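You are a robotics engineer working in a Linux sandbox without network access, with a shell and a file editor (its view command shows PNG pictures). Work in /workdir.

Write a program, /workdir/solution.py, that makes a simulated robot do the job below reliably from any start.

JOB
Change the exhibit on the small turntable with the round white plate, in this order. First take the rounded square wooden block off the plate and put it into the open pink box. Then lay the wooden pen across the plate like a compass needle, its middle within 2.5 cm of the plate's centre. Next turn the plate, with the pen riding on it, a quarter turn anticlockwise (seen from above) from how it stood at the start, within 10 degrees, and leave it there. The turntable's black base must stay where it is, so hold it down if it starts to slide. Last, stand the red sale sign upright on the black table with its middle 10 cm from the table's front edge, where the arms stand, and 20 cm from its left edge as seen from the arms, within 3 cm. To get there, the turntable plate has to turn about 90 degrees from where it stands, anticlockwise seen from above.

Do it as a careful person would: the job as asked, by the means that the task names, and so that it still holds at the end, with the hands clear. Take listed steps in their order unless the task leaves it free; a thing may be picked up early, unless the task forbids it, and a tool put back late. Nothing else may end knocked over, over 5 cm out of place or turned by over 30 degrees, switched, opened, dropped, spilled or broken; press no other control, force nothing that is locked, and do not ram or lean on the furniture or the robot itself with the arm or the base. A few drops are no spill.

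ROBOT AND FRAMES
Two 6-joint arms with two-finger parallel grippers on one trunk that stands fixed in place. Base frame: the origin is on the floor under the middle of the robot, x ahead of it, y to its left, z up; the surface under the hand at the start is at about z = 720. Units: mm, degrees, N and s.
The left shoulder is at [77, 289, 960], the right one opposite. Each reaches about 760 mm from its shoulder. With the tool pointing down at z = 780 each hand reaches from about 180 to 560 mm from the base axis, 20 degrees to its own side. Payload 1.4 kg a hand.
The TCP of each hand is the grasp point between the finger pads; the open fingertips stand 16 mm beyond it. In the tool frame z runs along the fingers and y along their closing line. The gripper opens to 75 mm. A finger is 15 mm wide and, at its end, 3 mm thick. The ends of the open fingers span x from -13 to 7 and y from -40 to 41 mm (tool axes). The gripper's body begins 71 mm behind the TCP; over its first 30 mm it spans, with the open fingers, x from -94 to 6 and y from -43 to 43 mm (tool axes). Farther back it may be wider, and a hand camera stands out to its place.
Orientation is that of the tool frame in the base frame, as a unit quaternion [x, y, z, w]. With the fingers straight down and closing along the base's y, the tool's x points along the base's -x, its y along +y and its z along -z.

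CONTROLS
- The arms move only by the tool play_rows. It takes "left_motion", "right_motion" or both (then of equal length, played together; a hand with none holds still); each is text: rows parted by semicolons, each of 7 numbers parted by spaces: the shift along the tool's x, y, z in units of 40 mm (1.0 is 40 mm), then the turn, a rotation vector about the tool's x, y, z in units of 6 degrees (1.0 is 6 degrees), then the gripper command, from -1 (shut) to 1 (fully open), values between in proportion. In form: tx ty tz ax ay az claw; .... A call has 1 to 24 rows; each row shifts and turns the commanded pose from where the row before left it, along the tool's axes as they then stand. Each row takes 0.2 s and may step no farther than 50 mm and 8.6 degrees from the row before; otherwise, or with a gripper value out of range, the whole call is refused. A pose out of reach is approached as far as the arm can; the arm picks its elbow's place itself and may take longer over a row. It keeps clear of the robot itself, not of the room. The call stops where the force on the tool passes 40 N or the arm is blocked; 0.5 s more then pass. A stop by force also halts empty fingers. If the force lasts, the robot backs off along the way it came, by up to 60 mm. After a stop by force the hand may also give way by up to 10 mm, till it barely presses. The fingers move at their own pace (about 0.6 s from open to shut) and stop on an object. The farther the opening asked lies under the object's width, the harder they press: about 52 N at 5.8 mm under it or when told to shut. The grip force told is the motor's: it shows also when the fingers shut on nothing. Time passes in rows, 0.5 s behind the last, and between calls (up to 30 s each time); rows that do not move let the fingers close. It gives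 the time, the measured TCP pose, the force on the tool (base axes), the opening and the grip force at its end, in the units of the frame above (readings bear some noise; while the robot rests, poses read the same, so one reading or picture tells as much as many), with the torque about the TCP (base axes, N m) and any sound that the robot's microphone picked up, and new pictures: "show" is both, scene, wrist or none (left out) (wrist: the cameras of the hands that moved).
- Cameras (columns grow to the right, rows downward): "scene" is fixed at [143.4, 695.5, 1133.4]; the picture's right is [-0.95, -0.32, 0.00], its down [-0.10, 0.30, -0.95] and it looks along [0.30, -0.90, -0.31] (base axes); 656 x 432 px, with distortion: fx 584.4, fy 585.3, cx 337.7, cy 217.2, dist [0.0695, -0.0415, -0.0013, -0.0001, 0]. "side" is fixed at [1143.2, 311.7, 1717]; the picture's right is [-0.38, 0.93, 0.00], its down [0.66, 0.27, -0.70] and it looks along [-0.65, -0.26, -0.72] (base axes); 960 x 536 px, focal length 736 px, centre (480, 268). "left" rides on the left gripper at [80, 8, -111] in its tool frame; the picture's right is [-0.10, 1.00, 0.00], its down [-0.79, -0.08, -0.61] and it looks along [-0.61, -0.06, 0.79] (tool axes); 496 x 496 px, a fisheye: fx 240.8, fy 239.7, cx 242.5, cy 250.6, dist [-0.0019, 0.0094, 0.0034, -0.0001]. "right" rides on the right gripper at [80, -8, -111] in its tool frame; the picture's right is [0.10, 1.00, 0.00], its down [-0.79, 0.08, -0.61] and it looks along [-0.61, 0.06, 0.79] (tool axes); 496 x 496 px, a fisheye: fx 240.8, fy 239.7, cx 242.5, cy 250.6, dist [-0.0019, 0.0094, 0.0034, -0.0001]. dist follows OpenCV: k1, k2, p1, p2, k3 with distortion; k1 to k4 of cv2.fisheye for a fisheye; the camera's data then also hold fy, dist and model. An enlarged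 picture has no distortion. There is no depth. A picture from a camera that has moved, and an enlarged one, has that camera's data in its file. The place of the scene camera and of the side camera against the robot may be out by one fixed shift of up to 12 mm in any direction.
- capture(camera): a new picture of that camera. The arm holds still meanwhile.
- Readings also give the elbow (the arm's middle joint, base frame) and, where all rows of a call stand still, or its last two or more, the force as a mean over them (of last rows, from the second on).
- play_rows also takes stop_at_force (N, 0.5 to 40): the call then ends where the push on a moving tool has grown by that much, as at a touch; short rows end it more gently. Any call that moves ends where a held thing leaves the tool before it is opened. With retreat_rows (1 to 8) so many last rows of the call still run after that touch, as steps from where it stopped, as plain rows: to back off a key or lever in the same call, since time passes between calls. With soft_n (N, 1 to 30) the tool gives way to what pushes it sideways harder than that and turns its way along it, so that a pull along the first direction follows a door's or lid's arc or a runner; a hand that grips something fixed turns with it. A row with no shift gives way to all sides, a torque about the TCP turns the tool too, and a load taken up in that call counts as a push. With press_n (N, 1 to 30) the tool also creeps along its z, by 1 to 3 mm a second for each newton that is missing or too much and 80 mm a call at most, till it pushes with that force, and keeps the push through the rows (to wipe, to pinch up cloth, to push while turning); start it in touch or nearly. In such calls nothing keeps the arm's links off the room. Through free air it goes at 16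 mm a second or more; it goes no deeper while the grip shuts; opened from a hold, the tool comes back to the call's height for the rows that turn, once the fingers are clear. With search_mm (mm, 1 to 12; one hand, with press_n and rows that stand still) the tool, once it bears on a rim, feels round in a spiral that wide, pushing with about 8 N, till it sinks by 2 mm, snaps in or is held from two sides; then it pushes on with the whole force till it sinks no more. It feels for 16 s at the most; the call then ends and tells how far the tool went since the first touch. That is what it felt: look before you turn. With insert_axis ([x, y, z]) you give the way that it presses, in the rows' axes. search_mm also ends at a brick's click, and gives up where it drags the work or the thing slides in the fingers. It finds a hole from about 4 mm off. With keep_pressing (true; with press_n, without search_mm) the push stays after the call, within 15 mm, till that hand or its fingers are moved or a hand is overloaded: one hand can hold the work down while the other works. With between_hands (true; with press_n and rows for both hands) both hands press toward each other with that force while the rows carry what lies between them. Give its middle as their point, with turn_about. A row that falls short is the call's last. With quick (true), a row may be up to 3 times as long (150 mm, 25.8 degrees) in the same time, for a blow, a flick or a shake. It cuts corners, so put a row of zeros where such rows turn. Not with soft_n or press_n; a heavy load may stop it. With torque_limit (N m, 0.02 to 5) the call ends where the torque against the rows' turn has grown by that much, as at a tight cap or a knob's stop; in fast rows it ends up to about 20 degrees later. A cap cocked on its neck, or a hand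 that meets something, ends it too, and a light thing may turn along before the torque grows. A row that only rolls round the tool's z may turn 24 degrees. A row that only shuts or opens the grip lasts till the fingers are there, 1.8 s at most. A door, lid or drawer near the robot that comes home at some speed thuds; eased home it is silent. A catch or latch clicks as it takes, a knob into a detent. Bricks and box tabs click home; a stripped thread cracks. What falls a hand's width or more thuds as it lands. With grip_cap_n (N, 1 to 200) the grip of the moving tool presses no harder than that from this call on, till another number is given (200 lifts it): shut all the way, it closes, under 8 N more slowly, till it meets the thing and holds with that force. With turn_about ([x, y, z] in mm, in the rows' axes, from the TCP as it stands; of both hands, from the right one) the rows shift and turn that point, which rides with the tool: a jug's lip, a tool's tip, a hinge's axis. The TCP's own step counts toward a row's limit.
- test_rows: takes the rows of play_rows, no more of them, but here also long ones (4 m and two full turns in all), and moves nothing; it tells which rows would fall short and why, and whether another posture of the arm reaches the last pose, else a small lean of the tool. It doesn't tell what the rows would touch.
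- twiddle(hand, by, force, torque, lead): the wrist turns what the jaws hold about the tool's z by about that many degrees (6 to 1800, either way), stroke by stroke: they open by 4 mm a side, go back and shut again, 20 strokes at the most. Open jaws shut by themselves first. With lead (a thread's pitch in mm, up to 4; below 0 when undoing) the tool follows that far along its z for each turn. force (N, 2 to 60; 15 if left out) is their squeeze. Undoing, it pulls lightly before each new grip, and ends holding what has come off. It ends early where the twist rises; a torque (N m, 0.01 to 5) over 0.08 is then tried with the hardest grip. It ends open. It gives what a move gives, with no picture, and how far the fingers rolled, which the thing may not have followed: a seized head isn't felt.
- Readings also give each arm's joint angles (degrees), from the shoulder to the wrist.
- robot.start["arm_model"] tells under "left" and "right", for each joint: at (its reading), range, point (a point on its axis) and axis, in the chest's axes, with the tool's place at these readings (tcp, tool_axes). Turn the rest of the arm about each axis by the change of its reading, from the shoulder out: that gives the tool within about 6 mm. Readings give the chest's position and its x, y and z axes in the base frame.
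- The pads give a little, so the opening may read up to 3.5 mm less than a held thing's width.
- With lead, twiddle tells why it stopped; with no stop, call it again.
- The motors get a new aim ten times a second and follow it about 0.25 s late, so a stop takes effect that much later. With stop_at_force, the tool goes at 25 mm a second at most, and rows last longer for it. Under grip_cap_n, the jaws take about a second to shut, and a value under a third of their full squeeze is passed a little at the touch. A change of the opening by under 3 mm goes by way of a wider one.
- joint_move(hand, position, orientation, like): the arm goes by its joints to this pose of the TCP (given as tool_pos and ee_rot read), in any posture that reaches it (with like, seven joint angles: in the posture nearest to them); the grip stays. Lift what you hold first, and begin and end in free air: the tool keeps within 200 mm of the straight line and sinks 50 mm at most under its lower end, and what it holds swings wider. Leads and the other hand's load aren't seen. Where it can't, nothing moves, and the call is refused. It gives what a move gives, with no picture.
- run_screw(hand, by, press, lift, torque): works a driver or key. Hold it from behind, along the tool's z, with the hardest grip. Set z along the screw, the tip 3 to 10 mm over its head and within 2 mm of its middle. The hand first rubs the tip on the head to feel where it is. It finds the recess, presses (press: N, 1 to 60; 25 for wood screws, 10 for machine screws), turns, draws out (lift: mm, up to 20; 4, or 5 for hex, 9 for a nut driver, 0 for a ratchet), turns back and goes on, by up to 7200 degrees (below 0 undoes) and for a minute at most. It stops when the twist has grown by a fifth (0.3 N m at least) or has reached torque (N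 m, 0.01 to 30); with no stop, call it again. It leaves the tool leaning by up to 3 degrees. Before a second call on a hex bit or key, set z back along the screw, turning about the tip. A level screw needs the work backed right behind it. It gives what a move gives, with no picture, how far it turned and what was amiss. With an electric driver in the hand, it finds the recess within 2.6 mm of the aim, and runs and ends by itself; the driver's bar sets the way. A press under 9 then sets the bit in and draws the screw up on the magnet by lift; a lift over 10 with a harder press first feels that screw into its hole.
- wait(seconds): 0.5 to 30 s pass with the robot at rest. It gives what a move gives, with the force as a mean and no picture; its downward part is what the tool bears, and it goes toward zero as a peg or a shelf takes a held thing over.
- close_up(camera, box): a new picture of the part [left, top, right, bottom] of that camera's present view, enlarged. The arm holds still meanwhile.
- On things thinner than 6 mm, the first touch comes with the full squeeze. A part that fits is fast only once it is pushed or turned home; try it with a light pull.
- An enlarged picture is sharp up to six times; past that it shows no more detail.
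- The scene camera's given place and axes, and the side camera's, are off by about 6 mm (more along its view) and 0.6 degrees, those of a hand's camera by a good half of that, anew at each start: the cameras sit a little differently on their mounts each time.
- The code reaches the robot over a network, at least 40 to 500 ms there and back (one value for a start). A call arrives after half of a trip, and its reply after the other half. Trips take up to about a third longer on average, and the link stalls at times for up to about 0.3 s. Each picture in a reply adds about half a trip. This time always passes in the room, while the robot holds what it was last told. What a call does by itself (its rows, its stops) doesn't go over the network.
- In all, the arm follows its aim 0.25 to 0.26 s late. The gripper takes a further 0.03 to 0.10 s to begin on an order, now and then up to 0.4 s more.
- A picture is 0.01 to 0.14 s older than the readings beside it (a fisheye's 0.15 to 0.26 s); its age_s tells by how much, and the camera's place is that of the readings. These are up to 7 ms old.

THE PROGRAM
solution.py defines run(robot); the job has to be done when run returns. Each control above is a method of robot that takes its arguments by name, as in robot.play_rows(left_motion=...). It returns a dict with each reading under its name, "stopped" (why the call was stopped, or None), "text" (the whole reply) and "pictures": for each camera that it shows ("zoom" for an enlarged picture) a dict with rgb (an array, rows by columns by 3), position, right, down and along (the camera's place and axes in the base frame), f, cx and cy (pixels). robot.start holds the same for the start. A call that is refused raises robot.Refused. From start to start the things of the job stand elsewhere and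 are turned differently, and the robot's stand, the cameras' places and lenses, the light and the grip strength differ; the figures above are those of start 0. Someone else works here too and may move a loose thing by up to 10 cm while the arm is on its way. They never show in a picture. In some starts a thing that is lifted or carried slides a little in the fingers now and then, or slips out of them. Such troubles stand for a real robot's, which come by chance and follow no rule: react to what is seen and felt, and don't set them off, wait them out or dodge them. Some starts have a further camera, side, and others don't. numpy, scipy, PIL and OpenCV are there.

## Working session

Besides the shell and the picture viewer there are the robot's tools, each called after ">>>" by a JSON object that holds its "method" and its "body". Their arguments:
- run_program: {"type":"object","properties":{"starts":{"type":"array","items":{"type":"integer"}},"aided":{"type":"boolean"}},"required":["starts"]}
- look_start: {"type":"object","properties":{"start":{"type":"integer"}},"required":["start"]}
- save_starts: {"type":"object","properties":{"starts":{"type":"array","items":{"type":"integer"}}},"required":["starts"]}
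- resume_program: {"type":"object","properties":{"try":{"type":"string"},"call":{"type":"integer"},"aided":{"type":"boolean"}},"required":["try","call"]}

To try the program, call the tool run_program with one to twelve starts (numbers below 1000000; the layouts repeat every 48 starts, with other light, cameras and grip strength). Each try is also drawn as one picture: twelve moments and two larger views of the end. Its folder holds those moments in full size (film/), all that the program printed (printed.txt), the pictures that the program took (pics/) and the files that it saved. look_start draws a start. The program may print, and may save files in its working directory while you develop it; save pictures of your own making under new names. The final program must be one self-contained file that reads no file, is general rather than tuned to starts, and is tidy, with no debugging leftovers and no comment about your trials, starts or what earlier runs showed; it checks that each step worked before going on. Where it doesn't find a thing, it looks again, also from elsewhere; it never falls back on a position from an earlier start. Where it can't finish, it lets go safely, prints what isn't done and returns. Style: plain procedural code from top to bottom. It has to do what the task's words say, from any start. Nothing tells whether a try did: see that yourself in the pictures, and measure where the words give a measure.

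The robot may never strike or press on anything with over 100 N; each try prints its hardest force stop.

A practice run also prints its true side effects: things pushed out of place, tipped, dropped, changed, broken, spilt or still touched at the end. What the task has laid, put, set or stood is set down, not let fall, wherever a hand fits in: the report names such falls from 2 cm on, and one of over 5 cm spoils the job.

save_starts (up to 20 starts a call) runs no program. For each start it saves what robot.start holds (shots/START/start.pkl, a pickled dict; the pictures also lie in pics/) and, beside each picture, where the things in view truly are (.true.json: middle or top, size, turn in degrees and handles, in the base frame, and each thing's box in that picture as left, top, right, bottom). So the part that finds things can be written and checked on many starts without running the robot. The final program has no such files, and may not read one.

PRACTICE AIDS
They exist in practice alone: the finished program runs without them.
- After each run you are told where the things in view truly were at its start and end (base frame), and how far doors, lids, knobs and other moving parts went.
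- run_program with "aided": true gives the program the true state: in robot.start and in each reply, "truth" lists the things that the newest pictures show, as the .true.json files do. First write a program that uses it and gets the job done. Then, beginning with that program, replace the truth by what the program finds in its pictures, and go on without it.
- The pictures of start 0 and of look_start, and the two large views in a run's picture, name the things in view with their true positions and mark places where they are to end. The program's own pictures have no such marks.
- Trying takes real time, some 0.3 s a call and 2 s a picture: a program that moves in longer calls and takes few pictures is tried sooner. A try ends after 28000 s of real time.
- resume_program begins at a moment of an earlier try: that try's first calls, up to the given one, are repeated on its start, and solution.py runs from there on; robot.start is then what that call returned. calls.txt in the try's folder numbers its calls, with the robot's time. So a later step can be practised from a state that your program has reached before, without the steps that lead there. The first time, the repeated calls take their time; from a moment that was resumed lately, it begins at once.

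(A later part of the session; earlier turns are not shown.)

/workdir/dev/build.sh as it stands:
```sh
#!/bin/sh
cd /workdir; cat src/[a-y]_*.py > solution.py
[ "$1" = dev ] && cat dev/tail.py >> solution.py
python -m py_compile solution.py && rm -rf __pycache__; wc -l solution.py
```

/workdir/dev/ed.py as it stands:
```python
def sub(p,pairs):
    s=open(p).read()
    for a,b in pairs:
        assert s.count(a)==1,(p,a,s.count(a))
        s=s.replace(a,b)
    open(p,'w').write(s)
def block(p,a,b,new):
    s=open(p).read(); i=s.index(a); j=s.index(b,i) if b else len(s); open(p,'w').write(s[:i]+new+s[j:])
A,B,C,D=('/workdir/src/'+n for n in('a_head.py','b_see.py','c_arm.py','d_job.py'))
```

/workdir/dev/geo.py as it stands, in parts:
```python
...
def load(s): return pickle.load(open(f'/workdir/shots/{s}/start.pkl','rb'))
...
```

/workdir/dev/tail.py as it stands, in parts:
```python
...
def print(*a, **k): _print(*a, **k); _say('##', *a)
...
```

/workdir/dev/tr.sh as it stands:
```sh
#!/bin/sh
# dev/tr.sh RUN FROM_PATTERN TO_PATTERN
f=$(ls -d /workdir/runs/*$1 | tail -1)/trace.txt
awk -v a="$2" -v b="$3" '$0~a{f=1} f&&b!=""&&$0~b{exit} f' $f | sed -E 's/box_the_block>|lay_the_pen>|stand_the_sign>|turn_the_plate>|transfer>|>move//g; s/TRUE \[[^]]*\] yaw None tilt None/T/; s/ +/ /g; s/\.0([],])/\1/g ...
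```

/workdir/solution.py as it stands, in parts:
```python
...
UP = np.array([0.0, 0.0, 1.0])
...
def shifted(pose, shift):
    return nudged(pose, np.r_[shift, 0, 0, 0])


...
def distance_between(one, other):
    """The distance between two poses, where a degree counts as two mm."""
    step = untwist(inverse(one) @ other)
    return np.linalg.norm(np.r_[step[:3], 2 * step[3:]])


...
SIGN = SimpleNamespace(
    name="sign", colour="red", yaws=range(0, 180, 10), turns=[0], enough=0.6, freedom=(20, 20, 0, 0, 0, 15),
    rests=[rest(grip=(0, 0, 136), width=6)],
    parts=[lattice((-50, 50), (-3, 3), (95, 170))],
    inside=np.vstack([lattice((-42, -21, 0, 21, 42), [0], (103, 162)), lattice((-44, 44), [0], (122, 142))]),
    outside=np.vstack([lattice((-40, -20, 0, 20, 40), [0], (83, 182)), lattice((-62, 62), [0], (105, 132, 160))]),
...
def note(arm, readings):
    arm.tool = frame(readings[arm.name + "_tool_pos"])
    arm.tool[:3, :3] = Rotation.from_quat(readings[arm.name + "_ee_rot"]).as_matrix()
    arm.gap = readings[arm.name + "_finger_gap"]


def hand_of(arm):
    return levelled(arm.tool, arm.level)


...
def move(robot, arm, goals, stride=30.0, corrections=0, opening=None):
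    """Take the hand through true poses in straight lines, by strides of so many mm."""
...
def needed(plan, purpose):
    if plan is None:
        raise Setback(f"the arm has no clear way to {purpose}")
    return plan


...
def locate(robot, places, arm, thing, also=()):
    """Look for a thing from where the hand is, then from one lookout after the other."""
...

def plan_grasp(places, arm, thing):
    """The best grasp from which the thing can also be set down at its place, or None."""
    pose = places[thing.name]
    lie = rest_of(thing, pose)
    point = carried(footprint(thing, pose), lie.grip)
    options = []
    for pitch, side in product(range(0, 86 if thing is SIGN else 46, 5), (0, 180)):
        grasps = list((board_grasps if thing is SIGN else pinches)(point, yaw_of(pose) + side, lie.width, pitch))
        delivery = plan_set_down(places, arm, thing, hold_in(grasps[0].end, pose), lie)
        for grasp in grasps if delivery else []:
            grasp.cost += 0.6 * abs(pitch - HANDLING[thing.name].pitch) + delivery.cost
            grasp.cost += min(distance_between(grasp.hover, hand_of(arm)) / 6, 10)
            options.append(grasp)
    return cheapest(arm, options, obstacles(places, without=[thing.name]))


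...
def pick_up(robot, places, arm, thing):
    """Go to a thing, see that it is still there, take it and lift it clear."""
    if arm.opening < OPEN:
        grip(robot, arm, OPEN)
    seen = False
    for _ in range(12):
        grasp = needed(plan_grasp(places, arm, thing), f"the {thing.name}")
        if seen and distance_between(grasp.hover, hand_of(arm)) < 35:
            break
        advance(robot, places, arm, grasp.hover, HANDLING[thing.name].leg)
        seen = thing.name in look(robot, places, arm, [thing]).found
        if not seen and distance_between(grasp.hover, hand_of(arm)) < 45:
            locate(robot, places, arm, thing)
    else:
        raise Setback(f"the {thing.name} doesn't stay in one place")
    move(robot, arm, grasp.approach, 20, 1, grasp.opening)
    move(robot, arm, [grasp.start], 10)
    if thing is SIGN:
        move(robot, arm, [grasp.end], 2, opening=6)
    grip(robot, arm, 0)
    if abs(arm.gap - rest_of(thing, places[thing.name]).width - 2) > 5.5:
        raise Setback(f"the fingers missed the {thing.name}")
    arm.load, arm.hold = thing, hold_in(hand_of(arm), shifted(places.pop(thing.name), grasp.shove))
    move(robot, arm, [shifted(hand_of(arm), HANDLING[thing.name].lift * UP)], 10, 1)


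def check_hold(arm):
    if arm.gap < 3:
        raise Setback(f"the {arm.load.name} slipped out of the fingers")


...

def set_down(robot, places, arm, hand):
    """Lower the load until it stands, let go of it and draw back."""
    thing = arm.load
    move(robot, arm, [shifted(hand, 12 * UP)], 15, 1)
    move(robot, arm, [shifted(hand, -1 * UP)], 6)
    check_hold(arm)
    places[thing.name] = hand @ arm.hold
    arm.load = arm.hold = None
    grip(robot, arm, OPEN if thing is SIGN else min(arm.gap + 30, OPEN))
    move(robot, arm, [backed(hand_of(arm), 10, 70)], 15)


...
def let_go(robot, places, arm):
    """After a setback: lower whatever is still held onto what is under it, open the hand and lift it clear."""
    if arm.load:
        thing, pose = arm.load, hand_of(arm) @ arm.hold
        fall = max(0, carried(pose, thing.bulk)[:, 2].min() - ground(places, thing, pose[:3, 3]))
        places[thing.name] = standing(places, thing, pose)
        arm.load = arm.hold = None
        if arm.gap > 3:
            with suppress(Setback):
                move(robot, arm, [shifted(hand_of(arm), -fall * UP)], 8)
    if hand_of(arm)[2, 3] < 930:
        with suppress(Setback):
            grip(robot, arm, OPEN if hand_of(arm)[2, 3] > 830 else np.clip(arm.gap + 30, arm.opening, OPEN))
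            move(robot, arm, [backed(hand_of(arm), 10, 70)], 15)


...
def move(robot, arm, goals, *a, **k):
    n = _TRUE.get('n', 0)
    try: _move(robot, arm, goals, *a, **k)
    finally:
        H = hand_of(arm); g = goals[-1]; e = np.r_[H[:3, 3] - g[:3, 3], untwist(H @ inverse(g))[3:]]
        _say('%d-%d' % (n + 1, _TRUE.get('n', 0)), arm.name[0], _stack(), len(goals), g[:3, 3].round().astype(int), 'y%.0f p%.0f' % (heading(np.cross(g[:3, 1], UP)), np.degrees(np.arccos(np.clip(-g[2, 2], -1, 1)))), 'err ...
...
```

```bash
cd /workdir && for r in 013_start5 013_start11 014_start18 014_start24 013_start10 013_start4 014_start14 014_start15 013_start6; do echo $r; grep 'stand_the_sign>transfer>set_down' runs/$r/trace.txt | sed 's/stand_the_sign>transfer>//' ; done; dev/tr.sh 014_start24 'stand_the_sign' 'check_the' | head -60
```

```text
013_start5
100-101 l set_down>move 1 [243 168 864] y-91 p65 err [-0.5  0.3 -0.1] 0.3 gap 5.6 F [ 0  0 -1]
102-102 l set_down>move 1 [243 168 851] y-91 p65 err [ 3.1 -4.1 10.7] 2.8 gap 5.6 F [-1  0  9]
104-104 l set_down>move 1 [247 173 935] y-91 p68 err [-3.1 -2.  -5.7] 1.5 gap 75.1 F [ 0  0 -2]
122-122 l set_down>move 1 [314 180 868] y-87 p14 err [ 0.2 -0.5 -0.2] 0.2 gap 5.6 F [0 0 0]
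123-123 l set_down>move 1 [314 180 855] y-87 p14 err [-0.1 -0.3 -0.1] 0.2 gap 5.6 F [-1  0  0]
125-125 l set_down>move 1 [314 182 935] y-87 p14 err [ 1.  -0.3  1.8] 0.5 gap 75.1 F [-2  0 -3]
013_start11
103-104 l set_down>move 1 [314 195 862] y-80 p70 err [ 1.3 -2.1  6.1] 1.7 gap 5.6 F [-2  1  8]
105-105 l set_down>move 1 [314 195 849] y-80 p70 err [ 3.  -6.2 16.7] 4.7 gap 5.6 F [-1  0 14]
107-107 l set_down>move 1 [311 204 918] y-80 p69 err [ 0.1 -1.3 -0.5] 0.4 gap 74.8 F [ 1 -1 -2]
126-127 l set_down>move 1 [314 186 868] y-90 p14 err [ 0.8 -0.2 -0.1] 0.4 gap 5.6 F [ 1  0 -1]
128-128 l set_down>move 1 [314 186 855] y-90 p14 err [-0.1  0.4  0.9] 0.3 gap 5.6 F [ 0 -1  2]
130-130 l set_down>move 1 [314 189 935] y-90 p15 err [ 1.1 -0.8 -1.3] 0.6 gap 74.8 F [ 1 -1 -1]
014_start18
114-115 l set_down>move 1 [305 134 868] y-90 p55 err [ 3.2 -9.  11.1] 3.7 gap 5.6 F [ 2 -1 16]
116-116 l set_down>move 1 [305 134 855] y-90 p55 err [ 2.8 -8.9 19.6] 4.7 gap 5.7 F [ 0 -1 24]
118-118 l set_down>move 1 [281 165 898] y-89 p48 err [ 1.3 -0.2  2.1] 0.5 gap 74.8 F [ 0 -1 -2]
014_start24
104-105 l set_down>move 1 [345 211 858] y-77 p75 err [ 0.8 -0.5  2. ] 0.8 gap 5.6 F [ 3  2 -2]
106-106 l set_down>move 1 [345 211 845] y-77 p75 err [ 2.4 -3.2 13.2] 3.1 gap 5.6 F [-1  0  6]
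108-108 l set_down>move 1 [346 217 930] y-77 p78 err [-1.5 -1.1 -7.4] 1.7 gap 74.9 F [ 1  0 -2]
128-128 l set_down>move 1 [351 195 882] y-88 p15 err [-0.4 -0.1 -0.4] 0.2 gap 5.6 F [ 3 -2 -4]
129-129 l set_down>move 1 [351 195 869] y-88 p15 err [ 0.5 -0.2  0.6] 0.6 gap 5.6 F [ 0 -1 -1]
131-131 l set_down>move 1 [352 197 949] y-88 p15 err [ 1.3 -1.1  2.2] 0.3 gap 74.5 F [ 0  0 -2]
013_start10
136-137 l set_down>move 1 [308 233 866] y-70 p75 err [-1.9 -0.3  0. ] 0.5 gap 5.7 F [ 2  2 -4]
138-138 l set_down>move 1 [308 233 853] y-70 p75 err [ 1.8 -0.3  1.6] 0.5 gap 5.7 F [-1  1 -1]
140-140 l set_down>move 1 [307 241 929] y-69 p76 err [-1.   1.6  1. ] 0.8 gap 74.6 F [ 0 -1 -1]
158-159 l set_down>move 1 [315 210 868] y-89 p15 err [1.8 0.2 4.3] 0.6 gap 5.7 F [ 2 -1 -4]
160-160 l set_down>move 1 [315 210 855] y-89 p15 err [-0.3 -1.3  0. ] 0.3 gap 5.7 F [0 1 3]
162-162 l set_down>move 1 [315 211 933] y-89 p15 err [ 0.8 -0.4  2.3] 0.3 gap 74.9 F [-2  0 -3]
013_start4
112-112 l set_down>move 1 [303 236 857] y-71 p75 err [ 0.  -1.   1.1] 0.5 gap 5.6 F [0 0 0]
113-113 l set_down>move 1 [303 236 844] y-71 p75 err [-0.8 -0.5  0.6] 0.2 gap 5.6 F [-1 -1 -1]
115-115 l set_down>move 1 [300 244 917] y-71 p75 err [1.6 0.9 4.8] 0.8 gap 74.5 F [-1 -3 -2]
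014_start14
108-108 l set_down>move 1 [315 190 864] y-88 p45 err [-1.7  0.7 -0.1] 0.5 gap 5.6 F [-3  0 -2]
109-109 l set_down>move 1 [315 190 851] y-88 p45 err [ 1.1 -0.1  1. ] 0.5 gap 5.6 F [ 0 -1  0]
111-111 l set_down>move 1 [315 194 931] y-88 p46 err [ 1.2 -0.1  1.6] 0.3 gap 75.0 F [ 0  0 -3]
130-131 l set_down>move 1 [318 166 867] y-87 p15 err [-1.   0.4 -0.5] 0.3 gap 5.6 F [-2 -1 -2]
132-132 l set_down>move 1 [318 166 854] y-87 p15 err [ 1.1 -1.9  1.6] 0.5 gap 5.6 F [0 1 0]
134-134 l set_down>move 1 [320 167 935] y-88 p15 err [ 0.4 -0.1  0.6] 0.3 gap 75.0 F [ 0  0 -2]
014_start15
106-106 l set_down>move 1 [307 192 853] y-73 p80 err [1.3 0.4 1.1] 0.5 gap 5.7 F [-2 -2 -1]
107-107 l set_down>move 1 [307 192 840] y-73 p80 err [ 0.9  0.1 -0.8] 0.5 gap 5.7 F [-2 -1  0]
109-109 l set_down>move 1 [304 200 915] y-74 p81 err [-0.2 -0.   1.9] 0.3 gap 74.5 F [ 0  0 -3]
013_start6
89-90 l set_down>move 1 [320 168 874] y-87 p15 err [-0.8 -0.4 -1.4] 0.3 gap 5.5 F [1 0 0]
91-91 l set_down>move 1 [320 168 861] y-87 p15 err [-0.4  0.1  0.5] 0.4 gap 5.5 F [1 1 1]
93-93 l set_down>move 1 [319 171 941] y-87 p15 err [ 2.1 -0.4  2. ] 0.8 gap 74.4 F [ 0 -1 -2]
77 L; plate q0.96 at [476.7 -42. 762. ] T 87.0; sign q0.67 at [722.3 193.9 720. ] yaw 75 tilt 0 TRUE [714, 182, 805] yaw -90.0 tilt 0 ; level [-7.4 2.4 -2.2]
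79-80 l pick_up>advance 7 [569 45 899] y-2 p51 err [-1.3 -0.4 -5.4] 0.6 gap 74.9 F [-5 4 0]
81 L; plate q0.86 at [474.9 -47.7 762. ] T 87.0; sign q0.96 at [716.7 190.5 720. ] yaw 92 tilt 0 TRUE [714, 182, 805] yaw -90.0 tilt 0 ; level [-2.1 2.3 -1.8]
82-83 l pick_up>advance 7 [627 162 917] y-20 p52 err [ 1.1 -1.6 0.3] 0.3 gap 74.9 F [-4 2 0]
84 L; plate q0.41 NOT FOUND T 87.0; sign q0.98 at [713.5 187.1 720. ] yaw 89 tilt 0 TRUE [714, 182, 805] yaw -90.0 tilt 0 ; level [-0.4 2.4 -1. ]
85-85 l pick_up>advance 6 [657 124 905] y34 p75 err [-1.1 0.9 0.2] 0.2 gap 74.9 F [-7 5 0]
86 L; plate q0.00 NOT FOUND T 87.0; sign q0.97 at [715.4 183.2 720. ] yaw 90 tilt 0 TRUE [714, 182, 805] yaw -90.0 tilt 0 ; level [ 3.2 1.9 -0.4]
87-88 l pick_up 2 [676 130 880] y35 p75 err [-2.9 0.1 -7. ] 0.8 gap 74.9 F [ 6 -3 -3]
89-89 l pick_up 1 [719 161 856] y35 p75 err [ 1.3 -0.3 8. ] 0.6 gap 74.9 F [-10 4 2]
90-90 l pick_up 1 [708 178 856] y35 p75 err [ 1.5 -1.1 -0.8] 0.7 gap 5.9 F [10 -4 -3]
92-93 l pick_up 1 [709 176 877] y35 p75 err [-0.3 -0.1 -1.3] 0.5 gap 5.6 F [-5 3 -3]
94 L; held q0.22/0.83 [730.5 195.9 749.8] yaw 34 tilt 1 change [-0.6 0.8 9.2 0. -0. -1. ] TRUE ([738, 197, 824], -145, 1); plate q0.00 NOT FOUND T 87.0; level [ 3.2 1.9 -0.4]
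95-96 l carry>advance 7 [575 188 873] y-7 p75 err [-0.2 0.9 0.4] 0.3 gap 5.6 F [ 1 0 -6]
97 L; held q0.79/0.83 [605. 188.5 747.2] yaw -8 tilt 1 change [ 1.2 -0.5 0. -0. 0. 0. ] TRUE ([613, 183, 824], 174, 0); plate q0.00 NOT FOUND T 87.0; level [ 3.2 1.9 -0.4]
98-99 l carry>advance 7 [441 201 870] y-48 p75 err [-0.5 0.2 -0.5] 0.3 gap 5.6 F [ 2 -1 -4]
100 L; held q0.91/0.93 [464.2 178.6 743.7] yaw -49 tilt 0 change [ 1.3 -0.2 0. 0. -0. -0.6] TRUE ([470, 166, 821], 133, 2); plate q0.67 NOT FOUND T 87.0; level [ 3.2 1.9 -0.4]
101-102 l carry>advance 5 [345 210 868] y-77 p75 err [-0.2 -0.9 -1.7] 0.3 gap 5.6 F [0 0 0]
103 L; held q0.81/0.88 [354.9 178.7 740.2] yaw -78 tilt 0 change [ 0.3 0. 0. -0. 0. 0.4] TRUE ([353, 165, 812], 102, 2); plate q0.74 at [515.9 -81.4 762. ] T 87.0; level [ 2.2 0.5 -1.1]
104-105 l set_down 1 [345 211 858] y-77 p75 err [ 0.8 -0.5 2. ] 0.8 gap 5.6 F [ 3 2 -2]
106-106 l set_down 1 [345 211 845] y-77 p75 err [ 2.4 -3.2 13.2] 3.1 gap 5.6 F [-1 0 6]
108-108 l set_down 1 [346 217 930] y-77 p78 err [-1.5 -1.1 -7.4] 1.7 gap 74.9 F [ 1 0 -2]
109-109 l travel 1 [385 209 985] y0 p3 err [-1.5 0.4 -1.1] 0.4 gap 74.9 F [-4 1 -2]
111 L; plate q0.97 at [481.8 -39.1 762. ] T 87.0; table q0.93 at [248.9 378.1 720. ] yaw 2 tilt 0; sign q0.96 at [354.6 161.8 720. ] yaw -76 tilt 0 TRUE [356, 159, 805] yaw 102.0 tilt 0 ; level [-3.4 2.6 -0.8]
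## sign off by [ 0. -19.] 13
## setback: the sign isn't at its place
112-112 l clear_hands>park>travel 1 [320 310 980] y0 p15 err [ 0.5 -0.7 0.6] 0.1 gap 0.0 F [2 1 1]
113 L; plate q0.91 at [481.6 -38.1 762. ] T 87.0; sign q0.77 at [357.9 161.4 720. ] yaw 105 tilt 0 TRUE [356, 159, 805] yaw 102.0 tilt 0 ; level [-3.3 2.6 -0.6]
115-116 l pick_up>advance 8 [270 161 958] y-75 p15 err [-1.4 0.7 0.4] 0.6 gap 74.9 F [2 0 0]
117 L; plate q0.91 at [481.2 -34.3 762. ] T 87.0; sign q0.83 at [358.2 165. 720. ] yaw 103 tilt 0 TRUE [356, 159, 805] yaw 102.0 tilt 0 ; level [-4. 2.4 -2.1]
118-119 l pick_up 2 [354 181 919] y-77 p15 err [-2.8 1. -2.2] 0.8 gap 74.9 F [1 0 1]
120-120 l pick_up 1 [358 167 856] y-77 p15 err [ 2.3 -0.7 -0. ] 0.4 gap 74.9 F [2 0 1]
121-121 l pick_up 1 [358 167 856] y-77 p15 err [-3.3 0.7 -1. ] 0.6 gap 5.9 F [2 0 0]
123-124 l pick_up 1 [354 168 877] y-77 p15 err [0.8 0.2 0.4] 0.1 gap 5.6 F [ 0 1 -4]
125 L; held q0.82/0.86 [359.1 161.8 742.4] yaw 102 tilt 0 change [-3.5 0.5 0. -0. -0. -1.2] TRUE ([358, 159, 827], 102, 1); plate q0.99 at [487.7 -38.4 762. ] T 87.0; level [-4.4 2.7 -2.3]
126-126 l carry>advance 2 [352 189 877] y-87 p15 err [0.1 0.4 0.2] 0.5 gap 5.6 F [ 2 -2 -2]
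127 L; held q0.81/0.92 [354.4 175. 727.4] yaw 92 tilt 0 change [ -6.7 -0.5 -14.7 0. 0. 0.6] TRUE ([352, 178, 827], 91, 1); plate q0.99 at [489.1 -36.2 762. ] T 87.0; level [-5.1 2.5 -2.2]
128-128 l set_down 1 [351 195 882] y-88 p15 err [-0.4 -0.1 -0.4] 0.2 gap 5.6 F [ 3 -2 -4]
129-129 l set_down 1 [351 195 869] y-88 p15 err [ 0.5 -0.2 0.6] 0.6 gap 5.6 F [ 0 -1 -1]
131-131 l set_down 1 [352 197 949] y-88 p15 err [ 1.3 -1.1 2.2] 0.3 gap 74.5 F [ 0 0 -2]
132-132 l travel 1 [384 211 985] y0 p3 err [0.3 0.1 1.9] 0.5 gap 74.5 F [-5 2 -2]
134 L; plate q0.98 at [483.3 -37.5 762. ] T 87.0; table q0.92 at [249.3 375.2 720. ] yaw 2 tilt 0; sign q0.95 at [347.8 184.7 720. ] yaw 100 tilt 0 TRUE [350, 180, 805] yaw 98.0 tilt 0 ; level [-5. 2.2 -0.7]
## sign off by [-8. 6.] 8
```

```bash
cd /workdir && cat > dev/moves.py <<'E'
import pickle,glob,re,sys,os,numpy as np
N={'wooden soap bar':'block','wooden pen':'pen','sale sign':'sign','gift box':'box','show turntable':'base'}
for d in sorted(sum((glob.glob('/workdir/runs/'+p+'_*') for p in sys.argv[1:]),[])):
    if not os.path.exists(d+'/log.pkl'): continue
    st,L=pickle.load(open(d+'/log.pkl','rb')); T=open(d+'/trace.txt').read(); o=[]; last={}; gaps={'left':75,'right':75}; pos={}
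    for n,(name,kw,r) in enumerate(L,1):
        held=False
        for h in gaps:
            if h+'_finger_gap' in r:
                held|= 3<gaps[h]<26 or 3<r[h+'_finger_gap']<26
                gaps[h]=r[h+'_finger_gap']
        if r.get('stopped'): o.append('STOP@%d'%n)
        for t in r.get('truth',[]):
            if t['name'] in N and 'centre' in t:
                k=N[t['name']]; c=np.array(t['centre'])
                if k in last and last[k][1]>=n-3 and not held and name=='play_rows' and np.linalg.norm(c-last[k][0])>12 or (k in('box','base') and k in last and np.linalg.norm(c-last[k][0])>5): o.append('%s@%d %s'%(k,n,(c-last[k][0]).astype(int)))
                last[k]=(c,n)
    print(d[14:],*o,sep=' | ')
E
python dev/moves.py '01[234]'
```

```text
012_start26
012_start3
012_start31
012_start33
012_start44 | STOP@22
012_start9 | STOP@23
013_start1
013_start10 | pen@39 [ 81 -44   0]
013_start11
013_start12 | pen@38 [ 84 -37   0]
013_start2
013_start4 | block@13 [42 16  0]
013_start5 | block@17 [45  9  0]
013_start6
013_start7
013_start8
014_start13 | sign@100 [-21   9   0]
014_start14
014_start15
014_start16
014_start17 | STOP@89
014_start18 | pen@37 [100   3   0]
014_start19 | pen@33 [-57  21   0] | pen@34 [-15   5   0]
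014_start20 | block@17 [  5 -30   0]
014_start21 | STOP@41 | STOP@55
014_start22
014_start23 | STOP@43
014_start24
```

```bash
cd /workdir && for k in box_the_block lay_the_pen; do for r in runs/01[34]_*; do grep "$k>transfer>set_down" $r/trace.txt | head -2 | sed -E 's/.*move 1 //; s/gap [0-9.]+//; s/ +/ /g' | tr '\n' '|'; echo; done; done
```

```text
[ 378 -394 773] y-8 p32 err [ 0.4 -0. -0.2] 0.3 F [-3 2 0]|[ 378 -394 760] y-8 p32 err [ 0.9 -0.6 0.2] 0.4 F [-2 2 5]|
[ 369 -226 786] y6 p8 err [0.6 0.6 0.8] 0.3 F [0 0 1]|[ 369 -226 773] y6 p8 err [0.5 0.5 3.8] 0.3 F [0 1 4]|
[ 438 -233 776] y5 p35 err [-0.5 -1.8 -0.6] 0.4 F [0 1 2]|[ 438 -233 763] y5 p35 err [-0.5 0.7 -0.1] 0.5 F [-1 -1 2]|
[ 312 -285 779] y1 p6 err [-0.4 -0.3 -0.5] 0.2 F [-2 -1 3]|[ 312 -285 766] y1 p6 err [-0.6 -0. 0.5] 0.2 F [ 0 -1 2]|
[ 300 -301 774] y65 p38 err [ 0.4 -0.1 -0.5] 0.2 F [ 2 -2 0]|[ 300 -301 761] y65 p38 err [-0.3 0.1 1.1] 0.3 F [ 1 -1 4]|
[ 287 -318 777] y-68 p35 err [ 0.2 0.6 -0.4] 0.5 F [0 0 3]|[ 287 -318 764] y-68 p35 err [ 0.5 -0.9 -0.5] 0.3 F [0 1 2]|
[ 341 -308 779] y-2 p10 err [1.6 0.6 0.8] 0.4 F [-1 0 1]|[ 341 -308 766] y-2 p10 err [ 0.2 -0.4 0.2] 0.2 F [-1 1 3]|
[ 356 -346 777] y-5 p20 err [-3.7 -0.4 -1.6] 1.0 F [0 1 2]|[ 356 -346 764] y-5 p20 err [1.2 0.5 1.1] 0.7 F [0 0 3]|
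[ 285 -251 773] y71 p38 err [-0.6 0.3 -0.5] 0.2 F [1 1 1]|[ 285 -251 760] y71 p38 err [-0.8 0.6 1.5] 0.4 F [0 0 5]|
[ 420 -164 778] y10 p35 err [-1.1 0.8 0.9] 0.4 F [0 0 2]|[ 420 -164 765] y10 p35 err [ 1.3 -0.6 0.2] 0.4 F [0 0 1]|
[ 404 -316 777] y-2 p38 err [-0. 0.9 -0.4] 0.4 F [0 0 2]|[ 404 -316 764] y-2 p38 err [0.5 0.3 1.4] 0.3 F [-2 -1 4]|
[ 400 -388 774] y-8 p38 err [ 0. -0.2 0.3] 0.4 F [ 0 -1 1]|[ 400 -388 761] y-8 p38 err [0.8 0.6 0.9] 0.5 F [0 1 3]|
[ 339 -299 778] y-0 p15 err [ 0.7 -0.7 1.2] 0.1 F [-1 0 1]|[ 339 -299 765] y-0 p15 err [-0.8 0.5 -0.6] 0.2 F [0 0 3]|
[ 377 -412 780] y-10 p39 err [-0.4 0.7 0.2] 0.6 F [ 0 -1 1]|[ 377 -412 767] y-10 p39 err [ 0.5 -0.2 2.5] 0.4 F [0 0 4]|
[ 320 -349 778] y-6 p5 err [-1.5 0.5 -0.6] 0.5 F [-3 0 0]|[ 320 -349 765] y-6 p5 err [0.1 0.5 0.8] 0.2 F [0 0 2]|
[ 332 -278 778] y2 p11 err [-1.1 0.9 0.7] 0.3 F [0 0 2]|[ 332 -278 765] y2 p11 err [-0.3 0.5 1.7] 0.2 F [0 1 4]|
[ 427 -306 774] y-1 p37 err [-0.8 0.5 -1. ] 0.2 F [-1 0 2]|[ 427 -306 761] y-1 p37 err [ 0.7 -1.1 1.4] 0.5 F [-4 0 5]|
[ 447 -403 774] y-8 p37 err [-1.6 0.7 -1.2] 0.4 F [-3 2 1]|[ 447 -403 761] y-8 p37 err [ 2.3 -0.9 1. ] 0.4 F [-1 0 2]|
[ 435 -316 774] y-1 p38 err [-0.9 1.9 -1.6] 0.4 F [-2 -1 2]|[ 435 -316 761] y-1 p38 err [1.1 0.5 3.5] 0.2 F [-3 1 6]|
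[ 292 -325 772] y-69 p38 err [-0.9 0.1 0.5] 0.6 F [1 1 1]|[ 292 -325 759] y-69 p38 err [-0.8 -0.3 1.9] 0.2 F [-2 0 6]|
[ 418 -379 773] y-6 p37 err [-1.3 0.9 -0.4] 0.6 F [0 0 2]|[ 418 -379 760] y-6 p37 err [ 1.5 -0.7 0.5] 0.5 F [0 0 1]|
[ 473 -332 777] y-3 p38 err [ 0.7 0.2 -0.5] 0.2 F [-4 0 1]|[ 473 -332 764] y-3 p38 err [ 0.6 -0.8 0.7] 0.4 F [-2 1 3]|
[429 -51 815] y-49 p25 err [ 0.2 0. -0.6] 0.4 F [-3 3 0]|[429 -51 802] y-49 p25 err [-0.4 -1. 4. ] 0.4 F [1 0 4]|
[422 -15 816] y-41 p25 err [-1.5 1. -2.6] 0.4 F [-2 1 1]|[422 -15 803] y-41 p25 err [-0.2 -0.6 0.5] 0.1 F [-2 1 1]|
[430 -51 819] y-44 p25 err [ 0.8 0.3 -0.3] 0.3 F [-4 5 -1]|[430 -51 806] y-44 p25 err [-0.7 -0.6 1.5] 0.3 F [1 0 3]|
[434 -51 816] y-43 p25 err [-1.2 -0.5 -0.7] 0.3 F [ 3 -3 1]|[434 -51 803] y-43 p25 err [1.1 1.1 3. ] 0.5 F [0 0 2]|
[427 -13 815] y-41 p5 err [ 0.8 1. -0.2] 0.2 F [-6 6 -1]|[427 -13 802] y-41 p5 err [ 0.3 -1.5 1. ] 0.2 F [0 0 1]|
[422 0 814] y-39 p25 err [1. 0.5 1.6] 0.5 F [0 0 2]|[422 0 801] y-39 p25 err [-0.3 -1. 1. ] 0.4 F [0 0 1]|
[431 -56 819] y-44 p22 err [-0.3 0.6 -0.9] 0.5 F [0 1 0]|[431 -56 806] y-44 p22 err [-0.6 0.3 1.2] 0.5 F [0 0 3]|
[428 -60 816] y-40 p15 err [ 1.7 -1.3 5.6] 0.4 F [-1 1 -1]|[428 -60 803] y-40 p15 err [ 0.7 -0.7 2.2] 0.6 F [ 2 -3 4]|
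[425 -53 815] y-49 p25 err [-0.1 0.8 -1.1] 0.2 F [ 0 0 -2]|[425 -53 802] y-49 p25 err [-0.5 -1.4 1.5] 0.5 F [0 0 1]|
[474 6 818] y-40 p25 err [ 1.5 -1.7 3.1] 0.2 F [-5 4 -1]|[474 6 805] y-40 p25 err [-0.3 0.9 2.2] 0.5 F [-2 1 2]|
[430 -94 815] y-46 p20 err [-0.5 0.6 -3.3] 0.4 F [ 10 -12 -1]|[430 -94 802] y-46 p20 err [ 0.2 -1.3 4.9] 0.3 F [ 2 -2 -1]|
[428 -67 817] y-50 p20 err [0.1 0.9 0.2] 0.3 F [2 0 0]|[428 -67 804] y-50 p20 err [-0.5 0.4 0.4] 0.2 F [0 0 2]|
[427 -64 820] y-44 p24 err [-1.6 1.6 -1.4] 0.7 F [ 0 0 -1]|[427 -64 807] y-44 p24 err [ 1.5 -1.8 1. ] 0.3 F [-1 1 1]|
[418 -47 815] y-44 p25 err [ 1.3 -0.4 0.5] 0.2 F [ 1 -1 1]|[418 -47 802] y-44 p25 err [-0.4 0.8 1.2] 0.2 F [-1 1 2]|
[429 -47 818] y-49 p25 err [ 2.1 -1. -0.7] 0.6 F [ 2 -2 -2]|[429 -47 805] y-49 p25 err [-0.6 0. 1.7] 0.4 F [0 0 1]|
[429 -87 815] y-41 p25 err [ 0.6 -0.4 -1.9] 0.2 F [ 2 -2 -2]|[429 -87 802] y-41 p25 err [-0.1 -0.3 2.4] 0.4 F [-1 2 0]|
[433 -6 815] y-35 p15 err [ 1.2 -0.2 0.5] 0.3 F [0 0 2]|[433 -6 802] y-35 p15 err [ 0. -1.7 2.3] 0.3 F [-1 1 1]|
[ 478 -108 815] y-44 p30 err [ 1.1 -1.8 1.7] 0.5 F [-6 6 0]|[ 478 -108 802] y-44 p30 err [-1.9 1.1 0.1] 0.2 F [0 1 1]|
[476 -6 816] y-36 p25 err [1. 0.7 0.4] 0.3 F [-4 3 -1]|[476 -6 803] y-36 p25 err [ 0.2 -1.6 3.9] 0.3 F [ 1 -1 3]|
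[ 435 -101 815] y-46 p25 err [-1.3 3.3 -5.8] 0.8 F [ 2 -2 0]|[ 435 -101 802] y-46 p25 err [-3.1 2.1 4. ] 1.0 F [-3 4 2]|
[448 -34 791] y-40 p25 err [-0.9 0.2 -0.3] 0.3 F [-4 4 0]|[448 -34 778] y-40 p25 err [-0.4 0.7 0.5] 0.2 F [1 0 2]|
[472 -43 814] y-39 p25 err [ 0.5 1.3 -0.4] 0.1 F [ 0 -1 2]|[472 -43 801] y-39 p25 err [-0.7 -1.4 1.6] 0.4 F [0 1 2]|
```

```bash
cd /workdir && python - <<'E'
exec(open('/workdir/dev/ed.py').read())
sub(A,[('turns=[0], enough=0.6,','turns=[0], enough=0.68,')])
sub(C,[('''    arm.gap = readings[arm.name + "_finger_gap"]
''','''    arm.gap = readings[arm.name + "_finger_gap"]
    arm.upthrust = readings[arm.name + "_wrist_force"][2]
''')])
sub(D,[('''def plan_grasp(places, arm, thing):
    """The best grasp from which the thing can also be set down at its place, or None."""''',
'''def plan_grasp(places, arm, thing, blind=()):
    """The best grasp from which the thing can also be set down at its place, or None.  It shuns the blind poses, from
    which the thing couldn't be made out."""'''),
('''            grasp.cost += min(distance_between(grasp.hover, hand_of(arm)) / 6, 10)
''','''            grasp.cost += min(distance_between(grasp.hover, hand_of(arm)) / 6, 10)
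            grasp.cost += sum(max(0, 80 - distance_between(grasp.hover, hand)) for hand in blind)
'''),
('''    seen = False
    for _ in range(12):
        grasp = needed(plan_grasp(places, arm, thing), f"the {thing.name}")''','''    seen, blind = False, []
    for _ in range(14):
        grasp = needed(plan_grasp(places, arm, thing, blind), f"the {thing.name}")'''),
('''< 45:
            locate(robot, places, arm, thing)
''','''< 45:
            blind.append(grasp.hover)
            locate(robot, places, arm, thing)
'''),
('''def set_down(robot, places, arm, hand):
    """Lower the load until it stands, let go of it and draw back."""
    thing = arm.load
    move(robot, arm, [shifted(hand, 12 * UP)], 15, 1)
    move(robot, arm, [shifted(hand, -1 * UP)], 6)
    check_hold(arm)
    places[thing.name] = hand @ arm.hold
''','''def lower(robot, arm, hand, depth):
    """Lower the hand over a pose by short steps, until it falls behind its command and is felt to bear on something."""
    top = hand_of(arm)[2, 3]
    for sent in np.arange(5, depth + 5, 5):
        move(robot, arm, [shifted(hand, (hand_of(arm)[2, 3] - 5 - hand[2, 3]) * UP)])
        if sent - (top - hand_of(arm)[2, 3]) + arm.upthrust > 9.5:
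            return


def set_down(robot, places, arm, hand):
    """Lower the load until it stands, let go of it and draw back."""
    thing = arm.load
    move(robot, arm, [shifted(hand, 14 * UP)], 15, 1)
    lower(robot, arm, hand, 50 if thing is SIGN else 30)
    check_hold(arm)
    places[thing.name] = hand @ arm.hold
'''),
('''                move(robot, arm, [shifted(hand_of(arm), -fall * UP)], 8)
''','''                lower(robot, arm, hand_of(arm), fall + 15)
''')])
E
python dev/t_chk.py | tail -12; dev/build.sh dev; wc -l solution.py
```

```text
014_start16 119 1 [ 2.5 -6.9] [-6.5  1.   1.4] [ 0.4 -3.6] [-7.7  0.8  1.4] plate rel [-1.5 -1.2]
014_start16 141 1 [ 1.4 -7.4] [-6.4  0.8  1.4] [-0.5 -4.2] [-7.6  0.6  1.5] plate rel [-2.2 -1.1]
014_start17 128 1 [-0.  -2.5] [-0.4 -2.2 -0.2] [-0.5 -1.9] [-0.4 -2.3 -0.2] plate rel [-2.3  1.7]
014_start18 121 1 [ 1.7 -3.7] [-0.8 -0.3 -4.1] [ 0.1 -3.5] [-0.8 -0.2 -4.1] plate rel [-2.3  0.4]
014_start19 126 1 [ 1.1 -1.9] [2.5 0.8 0.3] [ 0.9 -4. ] [3.  0.9 0.3] plate rel [-0.7  0.4]
014_start21 139 1 [ 1.4 -3. ] [-3.1  3.3  2.4] [ 0.6 -2.7] [-3.3  3.3  2.4] plate rel [-1.3  0.9]
014_start22 121 1 [ 1.5 -1.2] [ 2.3  2.5 -1.5] [ 0.5 -3.7] [ 3.   2.6 -1.6] plate rel [-0.9  0.1]
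014_start22 143 1 [ 0.9 -1.3] [ 2.5  2.5 -1.6] [ 0.5 -3.9] [ 3.2  2.6 -1.7] plate rel [-0.9 -0.7]
014_start23 141 1 [ 0.2 -0.7] [-0.5  4.4  1.4] [-0.3 -2.8] [0.  4.5 1.3] plate rel [-2.3  2.1]
014_start24 111 1 [ 3.7 -6.7] [-4.7  2.3 -1.1] [ 2.  -5.4] [-5.2  2.3 -1.1] plate rel [-0.1 -0.8]
014_start24 134 1 [ 4.3 -5.2] [-5.5  2.3 -1.1] [ 1.3 -3.4] [-6.1  2.2 -1.1] plate rel [-1.3 -0.5]
[-0.5 -2.9  1.5 -3.3  2.  -3.3] [2.5 2.2 3.5 1.1 4.6 1.2]
1166 solution.py
1166 solution.py
```

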